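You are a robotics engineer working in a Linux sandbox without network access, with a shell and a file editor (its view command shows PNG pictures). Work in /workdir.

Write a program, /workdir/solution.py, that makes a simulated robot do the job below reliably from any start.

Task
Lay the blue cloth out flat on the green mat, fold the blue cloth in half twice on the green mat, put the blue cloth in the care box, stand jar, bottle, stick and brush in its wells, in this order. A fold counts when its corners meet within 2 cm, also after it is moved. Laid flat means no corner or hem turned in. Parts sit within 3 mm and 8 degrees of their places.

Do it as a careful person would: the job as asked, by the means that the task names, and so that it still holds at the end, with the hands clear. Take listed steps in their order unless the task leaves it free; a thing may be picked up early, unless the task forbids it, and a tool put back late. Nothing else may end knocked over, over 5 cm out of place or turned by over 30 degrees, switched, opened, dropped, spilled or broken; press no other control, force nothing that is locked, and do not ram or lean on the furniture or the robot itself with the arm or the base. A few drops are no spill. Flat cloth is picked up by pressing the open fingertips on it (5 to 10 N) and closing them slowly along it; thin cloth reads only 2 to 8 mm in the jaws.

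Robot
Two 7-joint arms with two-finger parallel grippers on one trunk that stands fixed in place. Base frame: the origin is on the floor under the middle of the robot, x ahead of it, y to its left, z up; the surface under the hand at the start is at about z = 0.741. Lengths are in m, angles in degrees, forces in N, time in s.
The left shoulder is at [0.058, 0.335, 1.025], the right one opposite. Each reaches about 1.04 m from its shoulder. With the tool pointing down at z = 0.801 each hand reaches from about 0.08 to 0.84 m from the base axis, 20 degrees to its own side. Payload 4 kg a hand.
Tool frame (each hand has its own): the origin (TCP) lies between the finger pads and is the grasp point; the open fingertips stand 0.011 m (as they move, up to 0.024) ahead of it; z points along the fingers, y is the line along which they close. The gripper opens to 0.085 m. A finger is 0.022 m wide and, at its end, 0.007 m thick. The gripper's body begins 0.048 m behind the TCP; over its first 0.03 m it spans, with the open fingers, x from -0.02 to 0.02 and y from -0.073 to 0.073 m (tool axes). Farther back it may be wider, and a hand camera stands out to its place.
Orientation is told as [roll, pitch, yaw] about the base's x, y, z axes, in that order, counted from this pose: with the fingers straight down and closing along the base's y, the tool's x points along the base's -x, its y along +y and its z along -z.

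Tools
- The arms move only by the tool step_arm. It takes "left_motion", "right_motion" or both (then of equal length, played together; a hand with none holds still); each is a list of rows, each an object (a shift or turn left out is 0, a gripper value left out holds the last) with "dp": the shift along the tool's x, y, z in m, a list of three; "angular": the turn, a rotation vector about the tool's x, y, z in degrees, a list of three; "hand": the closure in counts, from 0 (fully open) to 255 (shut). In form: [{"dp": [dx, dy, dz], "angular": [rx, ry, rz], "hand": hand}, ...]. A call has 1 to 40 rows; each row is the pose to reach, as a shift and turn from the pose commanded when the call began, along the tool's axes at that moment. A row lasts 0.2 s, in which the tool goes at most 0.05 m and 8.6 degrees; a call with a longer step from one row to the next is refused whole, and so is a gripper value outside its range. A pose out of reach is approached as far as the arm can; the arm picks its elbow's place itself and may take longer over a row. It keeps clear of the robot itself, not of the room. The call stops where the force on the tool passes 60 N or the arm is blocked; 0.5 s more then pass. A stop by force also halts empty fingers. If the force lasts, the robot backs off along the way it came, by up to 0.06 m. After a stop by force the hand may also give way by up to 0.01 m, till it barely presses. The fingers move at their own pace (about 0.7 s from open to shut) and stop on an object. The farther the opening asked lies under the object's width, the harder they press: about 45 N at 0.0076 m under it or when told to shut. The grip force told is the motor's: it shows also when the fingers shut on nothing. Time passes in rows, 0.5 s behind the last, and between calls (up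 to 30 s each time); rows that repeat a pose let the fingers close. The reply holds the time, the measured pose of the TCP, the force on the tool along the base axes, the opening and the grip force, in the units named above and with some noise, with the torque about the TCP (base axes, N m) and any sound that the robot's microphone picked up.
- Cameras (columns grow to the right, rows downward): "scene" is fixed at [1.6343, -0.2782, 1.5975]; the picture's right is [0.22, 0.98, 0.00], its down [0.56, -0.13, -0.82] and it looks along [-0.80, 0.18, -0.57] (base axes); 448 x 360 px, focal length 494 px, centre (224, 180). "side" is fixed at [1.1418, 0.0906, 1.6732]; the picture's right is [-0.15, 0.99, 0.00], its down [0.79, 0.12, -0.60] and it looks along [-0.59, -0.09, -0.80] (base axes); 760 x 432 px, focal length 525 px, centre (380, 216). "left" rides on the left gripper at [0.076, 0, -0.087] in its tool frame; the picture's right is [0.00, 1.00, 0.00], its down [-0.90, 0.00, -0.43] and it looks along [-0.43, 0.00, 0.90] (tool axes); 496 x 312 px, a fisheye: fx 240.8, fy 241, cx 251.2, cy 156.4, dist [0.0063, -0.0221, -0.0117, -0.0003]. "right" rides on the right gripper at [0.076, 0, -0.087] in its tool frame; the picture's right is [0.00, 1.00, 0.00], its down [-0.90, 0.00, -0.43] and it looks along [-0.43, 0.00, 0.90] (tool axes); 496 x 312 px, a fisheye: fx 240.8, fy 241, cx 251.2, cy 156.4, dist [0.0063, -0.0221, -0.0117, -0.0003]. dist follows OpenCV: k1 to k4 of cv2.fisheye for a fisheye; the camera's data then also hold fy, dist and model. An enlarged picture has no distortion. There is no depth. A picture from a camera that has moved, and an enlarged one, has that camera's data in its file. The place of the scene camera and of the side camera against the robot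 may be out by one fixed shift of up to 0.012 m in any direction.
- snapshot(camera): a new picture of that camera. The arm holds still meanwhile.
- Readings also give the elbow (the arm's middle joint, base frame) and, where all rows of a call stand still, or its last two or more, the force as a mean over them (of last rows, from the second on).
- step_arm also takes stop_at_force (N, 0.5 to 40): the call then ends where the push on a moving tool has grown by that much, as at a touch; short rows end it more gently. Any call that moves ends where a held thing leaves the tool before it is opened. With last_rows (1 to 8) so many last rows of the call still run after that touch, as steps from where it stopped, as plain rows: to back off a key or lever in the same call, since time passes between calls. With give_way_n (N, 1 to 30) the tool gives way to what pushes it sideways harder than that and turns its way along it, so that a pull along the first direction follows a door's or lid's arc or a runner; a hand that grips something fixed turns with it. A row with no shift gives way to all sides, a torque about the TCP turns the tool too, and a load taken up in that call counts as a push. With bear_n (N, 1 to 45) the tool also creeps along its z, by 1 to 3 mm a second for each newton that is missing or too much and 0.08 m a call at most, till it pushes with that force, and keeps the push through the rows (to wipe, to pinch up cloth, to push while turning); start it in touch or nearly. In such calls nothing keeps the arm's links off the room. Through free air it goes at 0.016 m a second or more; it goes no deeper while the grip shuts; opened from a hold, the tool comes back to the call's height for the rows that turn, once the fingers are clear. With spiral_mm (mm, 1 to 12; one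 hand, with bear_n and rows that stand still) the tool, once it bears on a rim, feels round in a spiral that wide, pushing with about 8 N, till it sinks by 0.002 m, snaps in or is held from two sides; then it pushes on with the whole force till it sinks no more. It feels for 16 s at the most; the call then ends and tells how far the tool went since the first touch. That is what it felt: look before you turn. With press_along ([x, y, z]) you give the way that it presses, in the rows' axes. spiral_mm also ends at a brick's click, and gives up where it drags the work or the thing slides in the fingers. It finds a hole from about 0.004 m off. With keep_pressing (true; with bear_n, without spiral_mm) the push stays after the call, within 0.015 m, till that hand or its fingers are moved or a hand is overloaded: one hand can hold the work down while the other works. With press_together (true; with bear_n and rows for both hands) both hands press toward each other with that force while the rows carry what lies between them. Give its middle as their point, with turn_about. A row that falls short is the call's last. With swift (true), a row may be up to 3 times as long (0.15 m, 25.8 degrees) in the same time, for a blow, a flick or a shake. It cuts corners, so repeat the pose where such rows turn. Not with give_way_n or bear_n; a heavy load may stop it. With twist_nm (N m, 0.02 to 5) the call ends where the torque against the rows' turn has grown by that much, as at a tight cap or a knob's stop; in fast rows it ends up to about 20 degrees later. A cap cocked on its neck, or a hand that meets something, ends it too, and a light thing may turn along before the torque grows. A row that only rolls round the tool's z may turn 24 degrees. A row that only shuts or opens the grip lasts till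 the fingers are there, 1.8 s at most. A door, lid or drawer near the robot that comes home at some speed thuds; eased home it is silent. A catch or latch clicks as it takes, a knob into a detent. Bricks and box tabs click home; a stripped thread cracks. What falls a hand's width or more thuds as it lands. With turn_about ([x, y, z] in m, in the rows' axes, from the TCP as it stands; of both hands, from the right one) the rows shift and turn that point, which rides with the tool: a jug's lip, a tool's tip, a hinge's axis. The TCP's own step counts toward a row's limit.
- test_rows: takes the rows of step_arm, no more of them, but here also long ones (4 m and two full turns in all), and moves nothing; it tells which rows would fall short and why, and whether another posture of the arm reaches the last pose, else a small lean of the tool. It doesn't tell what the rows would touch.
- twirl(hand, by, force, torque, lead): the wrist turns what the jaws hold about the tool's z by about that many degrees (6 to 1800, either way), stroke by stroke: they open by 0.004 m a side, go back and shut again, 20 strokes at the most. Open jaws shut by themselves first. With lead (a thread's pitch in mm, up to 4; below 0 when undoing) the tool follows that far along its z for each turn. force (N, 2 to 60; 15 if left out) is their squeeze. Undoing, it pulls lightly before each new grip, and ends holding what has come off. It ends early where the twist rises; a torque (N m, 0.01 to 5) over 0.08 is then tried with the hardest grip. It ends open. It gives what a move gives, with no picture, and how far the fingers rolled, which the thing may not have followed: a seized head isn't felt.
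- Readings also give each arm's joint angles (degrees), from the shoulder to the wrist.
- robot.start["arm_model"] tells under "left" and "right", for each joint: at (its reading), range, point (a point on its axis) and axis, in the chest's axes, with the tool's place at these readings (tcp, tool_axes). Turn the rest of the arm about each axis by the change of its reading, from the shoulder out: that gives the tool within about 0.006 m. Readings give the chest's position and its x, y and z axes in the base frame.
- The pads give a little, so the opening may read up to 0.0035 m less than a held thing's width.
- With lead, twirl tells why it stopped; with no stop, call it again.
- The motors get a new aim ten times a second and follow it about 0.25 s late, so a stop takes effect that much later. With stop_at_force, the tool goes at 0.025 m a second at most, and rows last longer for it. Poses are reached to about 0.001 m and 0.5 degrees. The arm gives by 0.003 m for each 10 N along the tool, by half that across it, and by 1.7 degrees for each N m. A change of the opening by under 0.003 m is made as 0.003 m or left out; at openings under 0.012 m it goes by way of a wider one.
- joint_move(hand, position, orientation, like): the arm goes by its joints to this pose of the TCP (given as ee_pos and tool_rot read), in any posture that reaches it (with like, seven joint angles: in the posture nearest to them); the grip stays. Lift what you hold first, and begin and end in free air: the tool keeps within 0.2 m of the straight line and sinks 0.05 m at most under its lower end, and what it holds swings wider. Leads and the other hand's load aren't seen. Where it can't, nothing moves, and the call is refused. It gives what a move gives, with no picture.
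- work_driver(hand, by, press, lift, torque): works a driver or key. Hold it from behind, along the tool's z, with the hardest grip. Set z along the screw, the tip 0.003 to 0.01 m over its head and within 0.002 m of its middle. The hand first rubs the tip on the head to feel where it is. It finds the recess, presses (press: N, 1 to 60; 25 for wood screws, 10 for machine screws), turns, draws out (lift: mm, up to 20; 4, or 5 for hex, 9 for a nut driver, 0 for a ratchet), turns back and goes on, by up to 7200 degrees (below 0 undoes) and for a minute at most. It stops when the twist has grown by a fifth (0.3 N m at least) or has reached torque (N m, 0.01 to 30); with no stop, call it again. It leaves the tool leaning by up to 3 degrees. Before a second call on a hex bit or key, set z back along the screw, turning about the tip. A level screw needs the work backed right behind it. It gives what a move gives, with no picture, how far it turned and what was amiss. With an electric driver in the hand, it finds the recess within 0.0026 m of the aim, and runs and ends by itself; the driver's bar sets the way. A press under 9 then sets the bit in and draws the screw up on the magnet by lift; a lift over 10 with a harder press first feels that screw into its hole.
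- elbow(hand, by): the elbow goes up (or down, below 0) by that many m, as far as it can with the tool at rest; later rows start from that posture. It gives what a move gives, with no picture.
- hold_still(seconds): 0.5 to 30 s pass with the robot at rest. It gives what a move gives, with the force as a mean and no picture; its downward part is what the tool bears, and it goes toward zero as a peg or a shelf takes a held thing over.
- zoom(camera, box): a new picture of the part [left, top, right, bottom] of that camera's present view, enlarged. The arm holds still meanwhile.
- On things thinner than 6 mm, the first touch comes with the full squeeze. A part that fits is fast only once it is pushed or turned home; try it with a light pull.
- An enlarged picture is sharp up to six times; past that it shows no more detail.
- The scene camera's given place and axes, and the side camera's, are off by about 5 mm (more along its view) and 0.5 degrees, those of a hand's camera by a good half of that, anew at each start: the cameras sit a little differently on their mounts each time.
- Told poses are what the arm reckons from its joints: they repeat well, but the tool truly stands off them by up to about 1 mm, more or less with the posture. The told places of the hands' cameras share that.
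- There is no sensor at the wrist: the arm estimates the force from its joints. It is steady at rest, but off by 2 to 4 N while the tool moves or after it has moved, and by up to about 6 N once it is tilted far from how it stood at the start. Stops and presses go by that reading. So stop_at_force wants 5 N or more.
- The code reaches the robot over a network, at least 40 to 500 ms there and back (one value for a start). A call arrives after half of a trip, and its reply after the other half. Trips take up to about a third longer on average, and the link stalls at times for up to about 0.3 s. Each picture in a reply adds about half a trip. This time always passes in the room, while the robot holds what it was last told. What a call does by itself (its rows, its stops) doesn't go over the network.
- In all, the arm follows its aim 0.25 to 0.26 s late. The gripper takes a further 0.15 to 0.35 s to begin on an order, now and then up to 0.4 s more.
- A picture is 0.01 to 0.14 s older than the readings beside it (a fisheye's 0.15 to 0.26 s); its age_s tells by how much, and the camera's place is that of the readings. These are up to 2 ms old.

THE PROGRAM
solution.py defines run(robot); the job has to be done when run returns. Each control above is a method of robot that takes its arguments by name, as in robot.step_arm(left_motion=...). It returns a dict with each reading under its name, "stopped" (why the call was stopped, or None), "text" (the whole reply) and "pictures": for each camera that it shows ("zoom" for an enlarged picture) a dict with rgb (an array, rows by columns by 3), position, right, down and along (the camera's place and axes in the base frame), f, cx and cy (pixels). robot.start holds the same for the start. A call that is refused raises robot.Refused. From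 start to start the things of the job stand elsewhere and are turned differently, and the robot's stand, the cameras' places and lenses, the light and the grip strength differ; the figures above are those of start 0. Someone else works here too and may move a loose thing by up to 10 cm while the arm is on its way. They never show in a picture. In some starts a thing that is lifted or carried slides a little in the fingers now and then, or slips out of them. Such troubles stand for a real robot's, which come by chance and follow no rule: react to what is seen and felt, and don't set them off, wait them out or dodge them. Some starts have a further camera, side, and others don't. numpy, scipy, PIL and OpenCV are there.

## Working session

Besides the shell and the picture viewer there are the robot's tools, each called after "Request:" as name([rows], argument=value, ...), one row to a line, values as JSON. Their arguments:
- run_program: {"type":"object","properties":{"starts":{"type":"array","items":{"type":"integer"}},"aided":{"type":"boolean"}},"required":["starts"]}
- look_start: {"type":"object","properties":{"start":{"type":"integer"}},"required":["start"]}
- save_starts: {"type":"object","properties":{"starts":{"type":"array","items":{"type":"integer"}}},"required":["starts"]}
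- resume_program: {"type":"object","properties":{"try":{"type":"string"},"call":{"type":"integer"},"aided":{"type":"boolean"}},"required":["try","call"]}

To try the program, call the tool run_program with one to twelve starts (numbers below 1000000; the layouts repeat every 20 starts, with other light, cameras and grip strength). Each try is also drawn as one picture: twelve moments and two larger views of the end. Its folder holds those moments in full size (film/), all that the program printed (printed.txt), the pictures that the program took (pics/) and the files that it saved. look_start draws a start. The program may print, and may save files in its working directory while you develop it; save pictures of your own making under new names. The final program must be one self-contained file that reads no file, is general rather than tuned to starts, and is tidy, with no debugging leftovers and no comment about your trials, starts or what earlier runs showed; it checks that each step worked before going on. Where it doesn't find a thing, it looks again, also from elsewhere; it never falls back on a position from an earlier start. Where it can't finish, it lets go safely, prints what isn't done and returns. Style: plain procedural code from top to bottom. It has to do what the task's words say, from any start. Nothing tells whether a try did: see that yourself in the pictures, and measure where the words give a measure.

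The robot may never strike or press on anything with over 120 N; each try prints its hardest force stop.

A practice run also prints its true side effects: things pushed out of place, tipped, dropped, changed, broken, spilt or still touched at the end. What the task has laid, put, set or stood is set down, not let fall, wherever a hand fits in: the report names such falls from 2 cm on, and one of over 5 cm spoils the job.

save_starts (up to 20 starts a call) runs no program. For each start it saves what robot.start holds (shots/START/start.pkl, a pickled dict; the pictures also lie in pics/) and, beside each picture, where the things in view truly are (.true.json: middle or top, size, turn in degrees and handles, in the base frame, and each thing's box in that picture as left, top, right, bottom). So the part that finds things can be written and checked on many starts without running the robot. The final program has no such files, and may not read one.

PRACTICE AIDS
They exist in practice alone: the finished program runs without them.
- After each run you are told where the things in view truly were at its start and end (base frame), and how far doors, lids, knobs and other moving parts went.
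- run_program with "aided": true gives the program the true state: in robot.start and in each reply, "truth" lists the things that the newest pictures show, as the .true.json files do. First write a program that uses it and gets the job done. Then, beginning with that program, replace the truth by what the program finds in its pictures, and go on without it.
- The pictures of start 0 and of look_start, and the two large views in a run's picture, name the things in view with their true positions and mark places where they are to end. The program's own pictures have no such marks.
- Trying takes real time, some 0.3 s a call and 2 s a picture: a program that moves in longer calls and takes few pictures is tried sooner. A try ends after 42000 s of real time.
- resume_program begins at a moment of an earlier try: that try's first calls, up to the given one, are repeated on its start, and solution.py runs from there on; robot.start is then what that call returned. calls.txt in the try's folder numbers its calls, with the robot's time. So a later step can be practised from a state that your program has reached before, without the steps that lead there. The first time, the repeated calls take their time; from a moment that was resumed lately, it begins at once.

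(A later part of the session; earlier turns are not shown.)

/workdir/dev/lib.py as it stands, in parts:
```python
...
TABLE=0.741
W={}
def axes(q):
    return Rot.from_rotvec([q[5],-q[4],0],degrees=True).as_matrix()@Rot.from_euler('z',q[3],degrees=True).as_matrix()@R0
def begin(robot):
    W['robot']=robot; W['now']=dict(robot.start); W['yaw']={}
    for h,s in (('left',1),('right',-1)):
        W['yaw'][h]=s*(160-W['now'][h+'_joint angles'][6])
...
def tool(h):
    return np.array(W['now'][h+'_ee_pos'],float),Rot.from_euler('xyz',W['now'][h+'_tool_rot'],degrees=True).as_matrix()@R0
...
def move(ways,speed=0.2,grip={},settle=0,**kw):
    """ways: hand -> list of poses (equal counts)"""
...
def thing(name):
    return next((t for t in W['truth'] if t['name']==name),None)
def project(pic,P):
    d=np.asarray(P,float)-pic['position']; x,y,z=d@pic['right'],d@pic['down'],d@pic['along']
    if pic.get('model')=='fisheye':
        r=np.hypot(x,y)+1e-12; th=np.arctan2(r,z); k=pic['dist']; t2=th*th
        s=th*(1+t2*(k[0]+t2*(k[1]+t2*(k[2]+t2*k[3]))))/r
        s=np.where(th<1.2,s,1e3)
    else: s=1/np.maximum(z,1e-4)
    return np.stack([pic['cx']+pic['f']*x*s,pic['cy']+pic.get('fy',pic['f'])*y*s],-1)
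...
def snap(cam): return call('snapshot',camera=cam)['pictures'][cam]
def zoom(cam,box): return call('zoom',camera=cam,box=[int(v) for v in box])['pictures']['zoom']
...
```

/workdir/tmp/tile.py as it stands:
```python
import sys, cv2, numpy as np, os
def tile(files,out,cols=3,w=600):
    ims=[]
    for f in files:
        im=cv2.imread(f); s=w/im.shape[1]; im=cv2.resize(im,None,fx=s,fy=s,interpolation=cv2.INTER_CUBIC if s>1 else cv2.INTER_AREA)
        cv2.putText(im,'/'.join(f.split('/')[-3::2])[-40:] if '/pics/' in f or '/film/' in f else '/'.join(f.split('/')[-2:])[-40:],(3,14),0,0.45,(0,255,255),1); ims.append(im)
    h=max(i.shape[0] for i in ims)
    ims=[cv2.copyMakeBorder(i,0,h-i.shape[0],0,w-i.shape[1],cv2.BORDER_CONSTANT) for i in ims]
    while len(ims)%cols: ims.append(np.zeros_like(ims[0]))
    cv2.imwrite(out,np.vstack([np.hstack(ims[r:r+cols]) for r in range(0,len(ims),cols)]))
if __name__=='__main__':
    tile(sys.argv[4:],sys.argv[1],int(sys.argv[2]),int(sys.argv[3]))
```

Request:
run_program(starts=[1,2,3,5,15,17], aided=true)

```text
start 1: the program ran to its end; ended at 29 s after 12 calls; force stops 0; side effects: none; picture: runs/004_start1/film.png
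truly, at the start (base frame, m): blue cloth middle [0.753, 0.34, 0.758], its own corners [[0.637, 0.357, 0.741], [0.737, 0.341, 0.741], [0.877, 0.406, 0.741], [0.726, 0.272, 0.741]], 26% lying open; green mat top [0.61, 0.05, 0.741], turned -90.0 degrees; care box top [0.615, -0.295, 0.746], turned -90.0 degrees; polish jar middle [0.519, 0.359, 0.763], turned 53.0 degrees; dip bottle middle [0.66, 0.492, 0.777], turned -113.0 degrees; rouge stick middle [0.456, 0.497, 0.769], turned 116.0 degrees; dusting brush middle [0.512, 0.42, 0.777], turned 12.0 degrees; walnut care box middle [0.58, -0.295, 0.755], turned -90.0 degrees
truly, at the end (base frame, m): blue cloth middle [0.756, 0.344, 0.757], its own corners [[0.637, 0.358, 0.741], [0.737, 0.343, 0.741], [0.874, 0.421, 0.741], [0.729, 0.266, 0.741]], 28% lying open; green mat top [0.61, 0.05, 0.741], turned -90.0 degrees; care box top [0.615, -0.295, 0.746], turned -90.0 degrees; polish jar middle [0.519, 0.359, 0.763], turned 53.0 degrees; dip bottle middle [0.66, 0.492, 0.777], turned -113.0 degrees; rouge stick middle [0.456, 0.497, 0.769], turned 116.0 degrees; dusting brush middle [0.512, 0.42, 0.777], turned 12.0 degrees; walnut care box middle [0.58, -0.295, 0.755], turned -90.0 degrees
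   cloth ([[0.637, 0.357, 0.741], [0.737, 0.341, 0.741], [0.877, 0.406, 0.741], [0.726, 0.272, 0.741]], 0.26, 0.797)
1 [  0.84610386   0.38955528   0.791      208.02450053  17.95702738
   1.2430477 ]
   t 5.0 left [0.8459, 0.3903, 0.8701, 208.1454, 17.7203, 1.3128] F [-3.2, -0.3, -0.8] w 0.0505 gf 0.0
   t 7.4 left [0.8461, 0.3893, 0.7693, 207.8244, 17.8613, 1.177] F [-2.4, -0.2, 0.6] w 0.0505 gf 0.1
   t 9.0 left [0.8499, 0.3897, 0.765, 207.9467, 17.8529, 1.435] F [-5.6, -2.7, 4.2] w 0.0509 gf 1.1
21.53557300567627
   t 17.5 left [0.8528, 0.3903, 0.7654, 207.9175, 18.6575, 1.21] F [-3.5, 0.4, 5.8] w 0.0011 gf 11.0
75.40000581741333
  move: stopped in row 6 (left hand): the held thing left the tool; the commanded pose is now the measured one {}
   t 19.9 left [0.8249, 0.3378, 0.9394, 181.117, 29.3075, -0.0666] F [-1.7, -0.9, -1.9] w 0.0 gf 2.4
   cloth ([[0.637, 0.358, 0.741], [0.737, 0.343, 0.741], [0.874, 0.421, 0.741], [0.729, 0.266, 0.741]], 0.28, 0.796)
95.30233263969421
   t 28.9 left [0.5597, 0.2181, 0.8198, 180.0001, -0.1, -0.1] F [-1.5, 0.3, -0.3] w 0.0 gf 2.5
   cloth ([[0.637, 0.358, 0.741], [0.737, 0.343, 0.741], [0.874, 0.421, 0.741], [0.729, 0.266, 0.741]], 0.28, 0.796)
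115.64932537078857

start 2: the program ran to its end; ended at 22 s after 12 calls; force stops 0; side effects: none; picture: runs/004_start2/film.png
truly, at the start (base frame, m): blue cloth middle [0.689, 0.198, 0.759], its own corners [[0.575, 0.231, 0.741], [0.663, 0.201, 0.74], [0.843, 0.229, 0.741], [0.653, 0.122, 0.741]], 28% lying open; green mat top [0.56, -0.1, 0.741], turned -90.0 degrees; care box top [0.565, -0.445, 0.746], turned -90.0 degrees; polish jar middle [0.515, 0.188, 0.763], turned 91.0 degrees; dip bottle middle [0.401, 0.339, 0.777], turned 24.0 degrees; rouge stick middle [0.5, 0.245, 0.769], turned 130.0 degrees; dusting brush middle [0.446, 0.227, 0.777], turned -143.0 degrees
truly, at the end (base frame, m): blue cloth middle [0.69, 0.198, 0.759], its own corners [[0.575, 0.231, 0.741], [0.663, 0.201, 0.74], [0.847, 0.222, 0.741], [0.653, 0.122, 0.741]], 28% lying open; green mat top [0.56, -0.1, 0.741], turned -90.0 degrees; care box top [0.565, -0.445, 0.746], turned -90.0 degrees; polish jar middle [0.515, 0.188, 0.763], turned 91.0 degrees; dip bottle middle [0.401, 0.339, 0.777], turned 24.0 degrees; rouge stick middle [0.5, 0.245, 0.769], turned 130.0 degrees; dusting brush middle [0.446, 0.227, 0.777], turned -143.0 degrees
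   cloth ([[0.575, 0.231, 0.741], [0.663, 0.201, 0.74], [0.843, 0.229, 0.741], [0.653, 0.122, 0.741]], 0.28, 0.802)
2 [  0.81849162   0.2240665    0.791      191.38146275  13.85338765
  -2.02080443]
   t 6.0 left [0.8185, 0.2246, 0.8716, 191.6528, 13.6996, -1.9913] F [2.6, 1.2, 1.4] w 0.03 gf 0.0
   t 8.0 left [0.8179, 0.2239, 0.7685, 191.0553, 14.1292, -1.8393] F [2.1, -0.1, 0.4] w 0.03 gf 0.1
   t 9.4 left [0.8201, 0.2234, 0.7662, 191.0711, 14.0122, -1.7596] F [-1.3, 0.1, 6.8] w 0.03 gf 0.8
25.23939347267151
   t 12.4 left [0.8224, 0.2235, 0.7661, 191.1067, 14.4834, -2.0532] F [-0.1, 1.1, 7.1] w 0.0 gf 29.1
42.80035376548767
   t 16.9 left [0.6623, 0.0, 1.2155, 180.1479, 38.8021, -21.8763] F [1.8, 0.8, 1.1] w 0.0 gf 29.2
   cloth ([[0.575, 0.231, 0.741], [0.663, 0.201, 0.74], [0.847, 0.222, 0.741], [0.653, 0.122, 0.741]], 0.28, 0.802)
64.35722231864929
  move: None {'left hand out of reach, approached as far as the arm can': 'row 7 (row 7: the arm would meet the other arm; short by 0.01 m and 1.0 degrees)'}
   t 22.4 left [0.5114, 0.0721, 0.8199, 180.2001, 0.0997, 0.1003] F [1.2, -1.3, 0.1] w 0.0 gf 29.2
   cloth ([[0.575, 0.231, 0.741], [0.663, 0.201, 0.74], [0.847, 0.222, 0.741], [0.653, 0.122, 0.741]], 0.28, 0.802)
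82.12908959388733

start 3: the program ran to its end; ended at 26 s after 12 calls; force stops 0; side effects: care cloth is still touched; picture: runs/004_start3/film.png
truly, at the start (base frame, m): blue cloth middle [0.662, 0.196, 0.76], its own corners [[0.535, 0.237, 0.743], [0.641, 0.211, 0.741], [0.783, 0.225, 0.741], [0.626, 0.105, 0.742]], 28% lying open; green mat top [0.56, -0.05, 0.741], turned -90.0 degrees; care box top [0.565, -0.395, 0.746], turned -90.0 degrees; polish jar middle [0.419, 0.383, 0.763], turned 174.0 degrees; dip bottle middle [0.533, 0.378, 0.777], turned 17.0 degrees; rouge stick middle [0.445, 0.229, 0.769], turned 25.0 degrees; dusting brush middle [0.377, 0.237, 0.777], turned -53.0 degrees; walnut care box middle [0.53, -0.395, 0.755], turned -90.0 degrees
truly, at the end (base frame, m): blue cloth middle [0.536, -0.031, 0.761], its own corners [[0.612, -0.207, 0.747], [0.564, -0.003, 0.742], [0.534, 0.113, 0.78], [0.592, -0.077, 0.744]], 32% lying open; green mat top [0.56, -0.05, 0.741], turned -90.0 degrees; care box top [0.565, -0.395, 0.746], turned -90.0 degrees; polish jar middle [0.419, 0.383, 0.763], turned 174.0 degrees; dip bottle middle [0.533, 0.378, 0.777], turned 17.0 degrees; rouge stick middle [0.445, 0.229, 0.769], turned 25.0 degrees; dusting brush middle [0.377, 0.237, 0.777], turned -53.0 degrees; walnut care box middle [0.53, -0.395, 0.755], turned -90.0 degrees
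   cloth ([[0.535, 0.237, 0.743], [0.641, 0.211, 0.741], [0.783, 0.225, 0.741], [0.626, 0.105, 0.742]], 0.28, 0.805)
3 [  0.75382619   0.21800793   0.791      193.47782275   1.97231652
  -0.33161355]
   t 6.1 left [0.7535, 0.2172, 0.8709, 193.4908, 1.6219, -0.3306] F [-1.0, 1.2, 0.4] w 0.0405 gf 0.1
   t 8.6 left [0.754, 0.2187, 0.7691, 193.3866, 2.3023, -0.1713] F [-0.7, 0.9, 1.1] w 0.0405 gf 0.0
   t 10.2 left [0.7554, 0.2184, 0.7633, 193.3799, 2.469, -0.4401] F [-1.5, 1.6, 4.3] w 0.0405 gf 0.3
31.562432289123535
   t 13.9 left [0.7565, 0.2174, 0.7657, 193.5789, 2.3968, -0.5522] F [-1.5, -0.2, 6.4] w 0.0105 gf 34.3
58.70717811584473
   t 18.7 left [0.6584, 0.0501, 1.213, 180.1071, 40.4743, -19.1707] F [-1.4, 1.2, -2.5] w 0.0099 gf 34.7
   cloth ([[0.694, 0.024, 0.805], [0.646, 0.112, 0.954], [0.704, 0.04, 1.197], [0.669, -0.005, 0.942]], 0.1, 1.221)
101.76517844200134
   t 25.4 left [0.5094, 0.1199, 0.8199, 179.8999, 0.0998, -0.1002] F [-0.9, 1.5, 1.1] w 0.0099 gf 34.1
   cloth ([[0.612, -0.207, 0.747], [0.564, -0.003, 0.742], [0.534, 0.114, 0.78], [0.592, -0.077, 0.744]], 0.32, 0.816)
147.6697187423706

start 5: the program ran to its end; ended at 29 s after 12 calls; force stops 0; side effects: care cloth is still touched; picture: runs/004_start5/film.png
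truly, at the start (base frame, m): blue cloth middle [0.675, 0.167, 0.761], its own corners [[0.562, 0.206, 0.741], [0.654, 0.179, 0.74], [0.805, 0.167, 0.741], [0.638, 0.085, 0.742]], 28% lying open; green mat top [0.51, -0.1, 0.741], turned -90.0 degrees; care box top [0.515, -0.445, 0.746], turned -90.0 degrees; polish jar middle [0.404, 0.166, 0.763], turned -88.0 degrees; dip bottle middle [0.346, 0.23, 0.777], turned 8.0 degrees; rouge stick middle [0.535, 0.307, 0.769], turned 68.0 degrees; dusting brush middle [0.335, 0.286, 0.777], turned -109.0 degrees; walnut care box middle [0.48, -0.445, 0.755], turned -90.0 degrees
truly, at the end (base frame, m): blue cloth middle [0.485, -0.044, 0.762], its own corners [[0.528, -0.204, 0.743], [0.542, -0.009, 0.742], [0.487, 0.105, 0.784], [0.557, -0.082, 0.756]], 27% lying open; green mat top [0.51, -0.1, 0.741], turned -90.0 degrees; care box top [0.515, -0.445, 0.746], turned -90.0 degrees; polish jar middle [0.404, 0.166, 0.763], turned -88.0 degrees; dip bottle middle [0.346, 0.23, 0.777], turned 8.0 degrees; rouge stick middle [0.535, 0.307, 0.769], turned 68.0 degrees; dusting brush middle [0.335, 0.286, 0.777], turned -109.0 degrees; walnut care box middle [0.48, -0.445, 0.755], turned -90.0 degrees
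   cloth ([[0.562, 0.206, 0.741], [0.654, 0.179, 0.74], [0.805, 0.167, 0.741], [0.638, 0.085, 0.742]], 0.28, 0.809)
5 [ 7.80000000e-01  1.67000000e-01  7.91000000e-01  1.80000000e+02
  9.73980334e+00 -2.26632543e+00]
   t 5.7 left [0.7801, 0.1661, 0.8718, 180.0199, 9.8029, -2.0761] F [-0.2, 0.2, -0.4] w 0.03 gf 0.0
   t 8.1 left [0.7793, 0.1671, 0.7675, 179.89, 9.5983, -2.495] F [0.7, 0.6, 0.4] w 0.03 gf 0.1
   t 9.6 left [0.7818, 0.1669, 0.7664, 179.8942, 9.7984, -2.3946] F [-2.3, 1.2, 6.6] w 0.03 gf 0.5
32.14253330230713
   t 17.8 left [0.7832, 0.1673, 0.7665, 179.89, 9.9983, -2.3948] F [-0.1, 0.5, 7.1] w 0.0015 gf 10.4
106.1177237033844
   t 22.7 left [0.6105, 0.0003, 1.2138, 180.1359, 38.214, -23.2192] F [-0.1, 2.4, -0.5] w 0.0015 gf 9.7
   cloth ([[0.571, -0.07, 0.823], [0.683, -0.015, 0.938], [0.658, 0.021, 1.192], [0.593, -0.058, 0.961]], 0.1, 1.212)
155.57690715789795
  move: None {'left hand out of reach, approached as far as the arm can': 'row 6 (row 6: the arm would meet the other arm; short by 0.023 m and 1.0 degrees)'}
   t 28.9 left [0.4606, 0.0715, 0.8207, 179.8002, 0.2003, 0.0993] F [0.0, 0.5, -0.3] w 0.0015 gf 9.4
   cloth ([[0.528, -0.204, 0.743], [0.542, -0.009, 0.742], [0.487, 0.105, 0.784], [0.557, -0.082, 0.756]], 0.27, 0.805)
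228.3876814842224

start 15: the program ran to its end; ended at 23 s after 12 calls; force stops 0; side effects: none; picture: runs/004_start15/film.png
truly, at the start (base frame, m): blue cloth middle [0.669, 0.289, 0.757], its own corners [[0.546, 0.298, 0.741], [0.644, 0.286, 0.741], [0.816, 0.35, 0.741], [0.64, 0.222, 0.741]], 27% lying open; green mat top [0.51, 0.0, 0.741], turned -90.0 degrees; care box top [0.515, -0.345, 0.746], turned -90.0 degrees; polish jar middle [0.366, 0.422, 0.763], turned 30.0 degrees; dip bottle middle [0.473, 0.307, 0.777], turned -124.0 degrees; rouge stick middle [0.308, 0.346, 0.769], turned -153.0 degrees; dusting brush middle [0.321, 0.244, 0.777], turned -41.0 degrees
truly, at the end (base frame, m): blue cloth middle [0.67, 0.289, 0.757], its own corners [[0.546, 0.298, 0.741], [0.644, 0.286, 0.741], [0.817, 0.351, 0.741], [0.641, 0.221, 0.741]], 28% lying open; green mat top [0.51, 0.0, 0.741], turned -90.0 degrees; care box top [0.515, -0.345, 0.746], turned -90.0 degrees; polish jar middle [0.366, 0.422, 0.763], turned 30.0 degrees; dip bottle middle [0.473, 0.307, 0.777], turned -124.0 degrees; rouge stick middle [0.308, 0.346, 0.769], turned -153.0 degrees; dusting brush middle [0.321, 0.244, 0.777], turned -41.0 degrees
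   cloth ([[0.546, 0.298, 0.741], [0.644, 0.286, 0.741], [0.816, 0.35, 0.741], [0.64, 0.222, 0.741]], 0.27, 0.796)
15 [7.88290991e-01 3.38501704e-01 7.91000000e-01 2.02536788e+02
 7.99990804e+00 3.83591036e-02]
   t 5.2 left [0.7879, 0.3385, 0.8713, 202.5124, 7.9432, 0.1705] F [-0.4, 0.0, 2.3] w 0.0404 gf 0.1
   t 7.2 left [0.7888, 0.3381, 0.768, 202.593, 8.0582, -0.0935] F [1.9, 0.5, 2.1] w 0.0404 gf 0.0
   t 8.6 left [0.7903, 0.3382, 0.7648, 202.5874, 8.2425, -0.0166] F [0.9, 0.6, 4.4] w 0.0404 gf 0.1
21.05999779701233
   t 12.4 left [0.791, 0.3388, 0.7661, 202.4771, 8.2267, -0.2547] F [0.2, 0.9, 8.0] w 0.0 gf 34.7
43.449753284454346
   t 17.1 left [0.6108, 0.0979, 1.2153, 180.2417, 41.4839, -17.3753] F [1.5, -0.3, 1.6] w 0.0 gf 34.9
   cloth ([[0.546, 0.298, 0.741], [0.644, 0.286, 0.741], [0.817, 0.351, 0.741], [0.641, 0.221, 0.741]], 0.28, 0.796)
62.38127589225769
  move: None {'left hand out of reach, approached as far as the arm can': 'row 7 (row 7: the arm would meet the other arm; short by 0.022 m and 1.0 degrees)'}
   t 22.9 left [0.4588, 0.169, 0.8192, 180.1005, -0.2996, -0.2005] F [1.5, -0.5, 0.6] w 0.0 gf 34.3
   cloth ([[0.546, 0.298, 0.741], [0.644, 0.286, 0.741], [0.817, 0.351, 0.741], [0.641, 0.221, 0.741]], 0.28, 0.796)
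80.3243818283081

start 17: the program ran to its end; ended at 24 s after 12 calls; force stops 0; side effects: none; picture: runs/004_start17/film.png
truly, at the start (base frame, m): blue cloth middle [0.613, 0.265, 0.759], its own corners [[0.501, 0.291, 0.741], [0.598, 0.26, 0.741], [0.76, 0.239, 0.741], [0.581, 0.205, 0.742]], 25% lying open; green mat top [0.51, 0.0, 0.741], turned -90.0 degrees; care box top [0.515, -0.345, 0.746], turned -90.0 degrees; polish jar middle [0.437, 0.299, 0.763], turned 124.0 degrees; dip bottle middle [0.368, 0.442, 0.777], turned 24.0 degrees; rouge stick middle [0.33, 0.316, 0.769], turned -4.0 degrees; dusting brush middle [0.459, 0.394, 0.777], turned 49.0 degrees; walnut care box middle [0.48, -0.345, 0.755], turned -90.0 degrees
truly, at the end (base frame, m): blue cloth middle [0.614, 0.265, 0.758], its own corners [[0.501, 0.291, 0.741], [0.598, 0.26, 0.741], [0.761, 0.239, 0.741], [0.581, 0.204, 0.742]], 25% lying open; green mat top [0.51, 0.0, 0.741], turned -90.0 degrees; care box top [0.515, -0.345, 0.746], turned -90.0 degrees; polish jar middle [0.437, 0.299, 0.763], turned 124.0 degrees; dip bottle middle [0.368, 0.442, 0.777], turned 24.0 degrees; rouge stick middle [0.33, 0.316, 0.769], turned -4.0 degrees; dusting brush middle [0.459, 0.394, 0.777], turned 49.0 degrees; walnut care box middle [0.48, -0.345, 0.755], turned -90.0 degrees
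   cloth ([[0.501, 0.291, 0.741], [0.598, 0.26, 0.741], [0.76, 0.239, 0.741], [0.581, 0.205, 0.742]], 0.25, 0.796)
17 [  0.7353821    0.24335419   0.791      169.96978668   0.
  -0.        ]
   t 6.0 left [0.7352, 0.2437, 0.8705, 170.0997, -0.2783, 0.1501] F [1.3, 0.4, 1.0] w 0.03 gf 0.0
   t 8.2 left [0.7356, 0.2436, 0.7693, 169.6992, 0.2415, -0.3488] F [0.7, -0.7, 0.5] w 0.03 gf 0.0
   t 9.7 left [0.7366, 0.243, 0.7647, 169.6996, 0.4741, -0.1878] F [-0.1, -2.0, 6.5] w 0.03 gf 1.0
32.63635206222534
   t 13.3 left [0.7374, 0.243, 0.7654, 169.8, 0.6889, -0.124] F [2.3, 0.7, 6.3] w 0.0 gf 29.5
69.99301481246948
   t 17.7 left [0.612, 0.1001, 1.2169, 179.9479, 40.8878, -17.6821] F [0.2, 0.1, -0.3] w 0.0 gf 29.6
   cloth ([[0.501, 0.291, 0.741], [0.598, 0.26, 0.741], [0.761, 0.239, 0.741], [0.581, 0.204, 0.742]], 0.25, 0.796)
92.16084289550781
  move: None {'left hand out of reach, approached as far as the arm can': 'row 8 (row 8: the arm would meet the other arm; short by 0.014 m and 1.0 degrees)'}
   t 23.5 left [0.4571, 0.1676, 0.8184, 180.7009, 0.4975, 0.2061] F [2.0, -0.8, 1.8] w 0.0 gf 29.8
   cloth ([[0.501, 0.291, 0.741], [0.598, 0.26, 0.741], [0.761, 0.239, 0.741], [0.581, 0.204, 0.742]], 0.25, 0.796)
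109.18769097328186
```

```bash
cd /workdir; ls runs
```

```text
002_start0
003_start0
004_start1
004_start15
004_start17
004_start2
004_start3
004_start5
```

```bash
cd /workdir; f=""; for s in 1 2 3 5 15 17; do f="$f $(ls runs/004_start$s/pics/*zoom.png | head -2)"; done; python3 tmp/tile.py tmp/t.png 4 400 $f;  f=""; for s in 3 5; do f="$f $(ls runs/004_start$s/pics/*zoom.png | tail -3)"; done; python3 tmp/tile.py tmp/t2.png 3 500 $f
```

```text
(no output)
```

View /workdir/tmp/t.png

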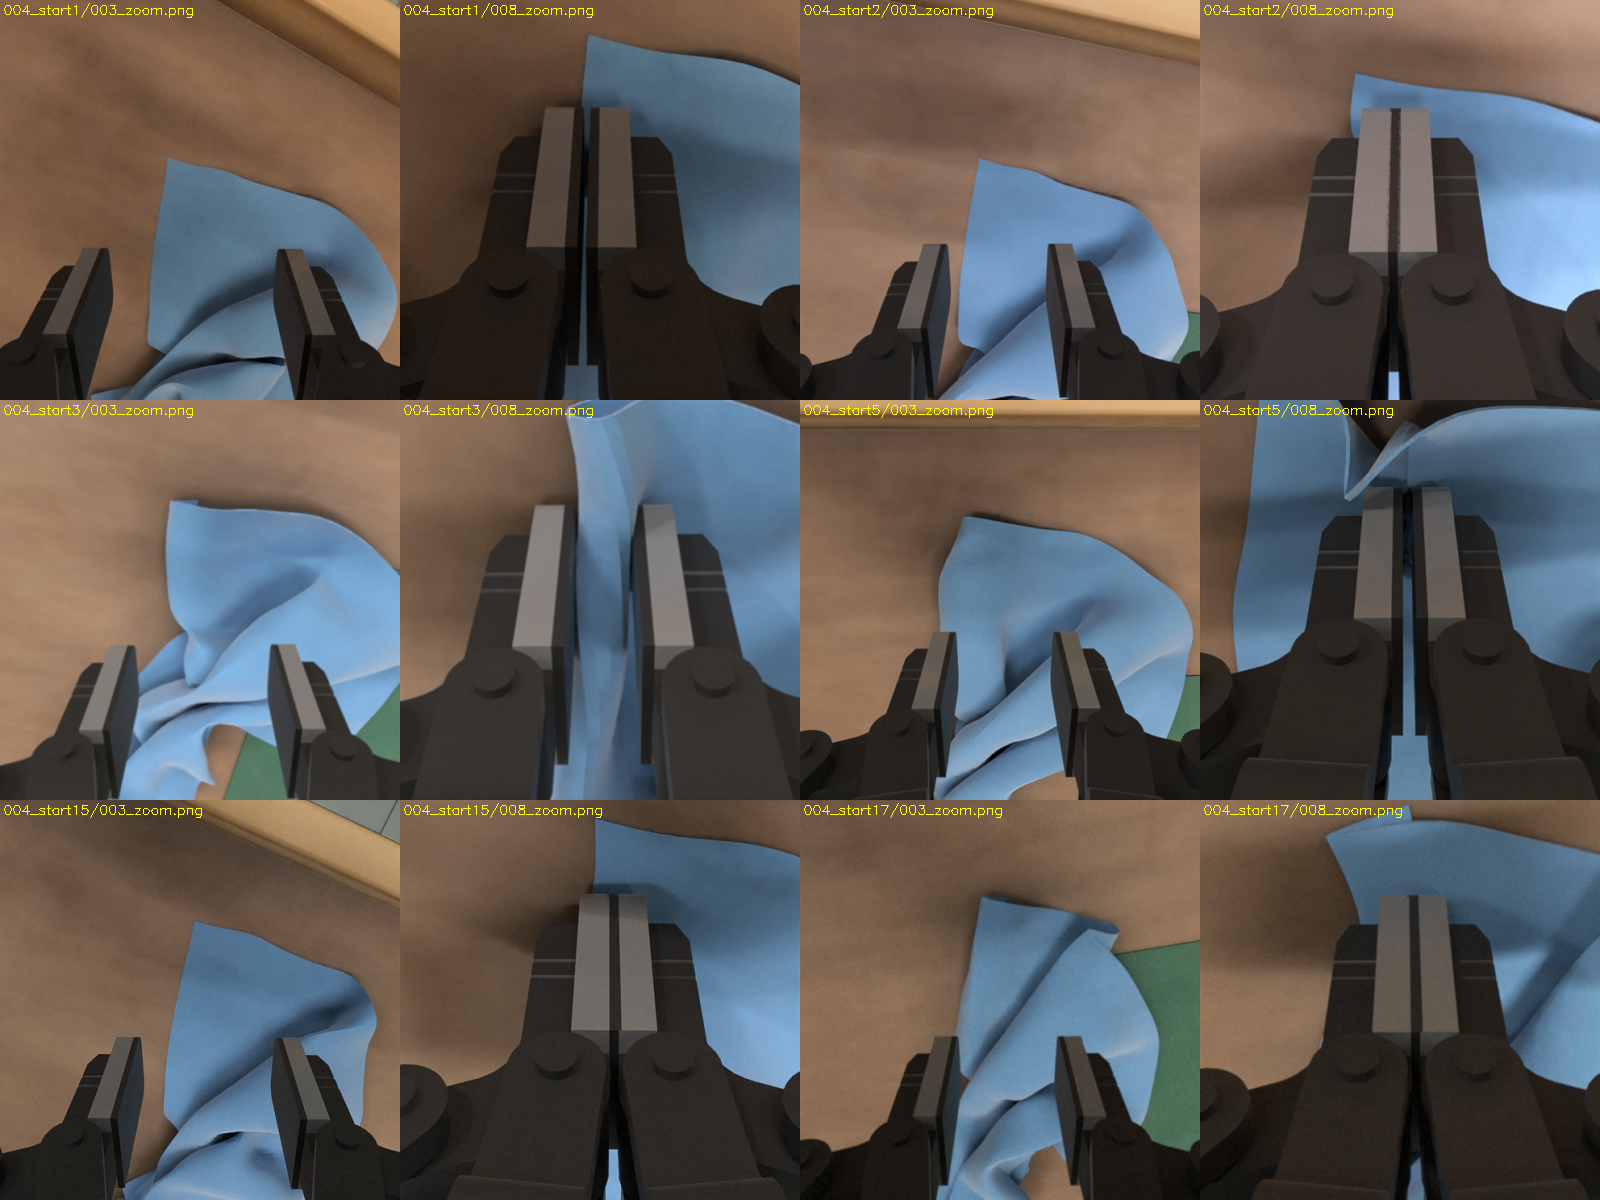

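View /workdir/tmp/t2.png

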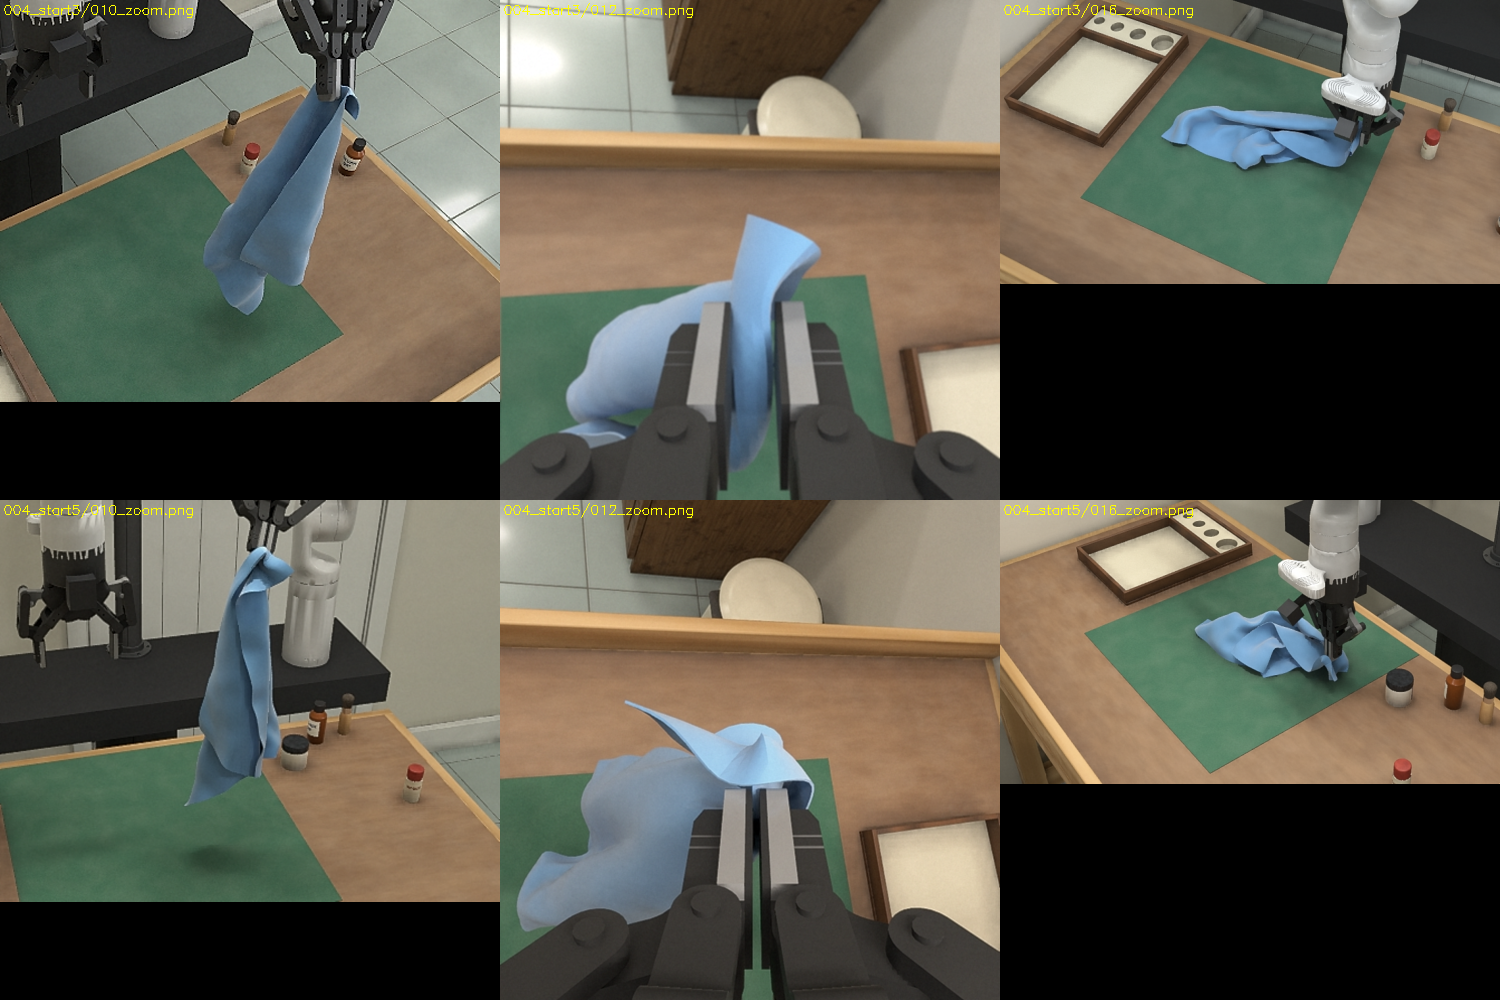

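```bash
cd /workdir; cat >> dev/lib.py <<'E'
import pickle
CAM=np.array([0.076,0,-0.087]); SIGHT=np.array([-0.233,0,0.972])
def look_pose(target,dist,yaw,lean=(0,0)):
    q=np.array([0,0,0,yaw,*lean],float); R=axes(q)
    q[:3]=np.array(target)-R@(CAM+SIGHT*dist); return q
def view(h,P,rad):
    """zoom of a hand camera on the ball round P"""
    pic=dict(W['robot'].start['pictures'][h]); p,R=tool(h)
    pic.update(position=p+R@CAM,right=R@[0,1,0],down=R@[-0.902,0,-0.431],along=R@[-0.431,0,0.902])
    uv=project(pic,P); r=pic['f']*np.arctan(rad/np.linalg.norm(np.array(P)-pic['position'])); H,Wd=pic['rgb'].shape[:2]
    r=min(r,H/2); u=np.clip(uv[0],r,Wd-r); v=np.clip(uv[1],r,H-r)
    z=zoom(h,[u-r,v-r,u+r,v+r]); z['tool']=(p,R); z['hand']=h; z['width']=W['now'][h+'_grip_width']
    return z
LOG=[]
def keep(tag,pic):
    d=dict(pic); d['rgb']=cv2.imencode('.png',pic['rgb'])[1]; LOG.append((tag,d,W.get('truth')))
    pickle.dump(LOG,open('log.pkl','wb')); return pic
E
cat > dev/e3.py <<'E'
def run(robot):
    begin(robot); L='left'; R='right'; W['truth']=robot.start['truth']
    c=np.array(thing('blue cloth')['centre']); mat=np.array(thing('green mat')['top']); c[2]=TABLE
    wells=mat+[-0.135,-0.345,0.025]; items=mat+[-0.07,0.345,0.03]
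    move({L:[look_pose(c,0.42,180,(24,0))],R:[look_pose(mat+[0,-0.1,0],0.45,-180,(13,5))]},speed=0.24,settle=2)
    keep('heap0',view(L,c,0.19)); keep('mat',snap(R))
    move({L:[look_pose(c,0.42,180,(24,12))],R:[look_pose(wells,0.26,-180,(13,0))]},speed=0.24,settle=2)
    keep('heap1',view(L,c,0.19)); keep('wells0',view(R,wells,0.13))
    move({L:[look_pose(c,0.42,180,(38,0))],R:[look_pose(wells,0.26,-90,(0,0))]},speed=0.24,settle=2)
    keep('heap2',view(L,c,0.19)); keep('wells1',view(R,wells,0.13))
    move({L:[look_pose(items,0.45,180,(13,0))],R:[look_pose(wells,0.26,-270,(0,0))]},speed=0.24,settle=2)
    keep('items0',view(L,items,0.21)); keep('wells2',view(R,wells,0.13))
    move({L:[look_pose(items,0.45,180,(35,0))],R:[look_pose(wells,0.18,-180,(0,0))]},speed=0.24,settle=2)
    keep('items1',view(L,items,0.21)); keep('wells3',view(R,wells,0.13))
    move({L:[look_pose(items,0.45,180,(10,-20))]},speed=0.24,settle=2)
    keep('items2',view(L,items,0.21))
E
cat dev/lib.py dev/e3.py > solution.py
```

```text
(no output)
```

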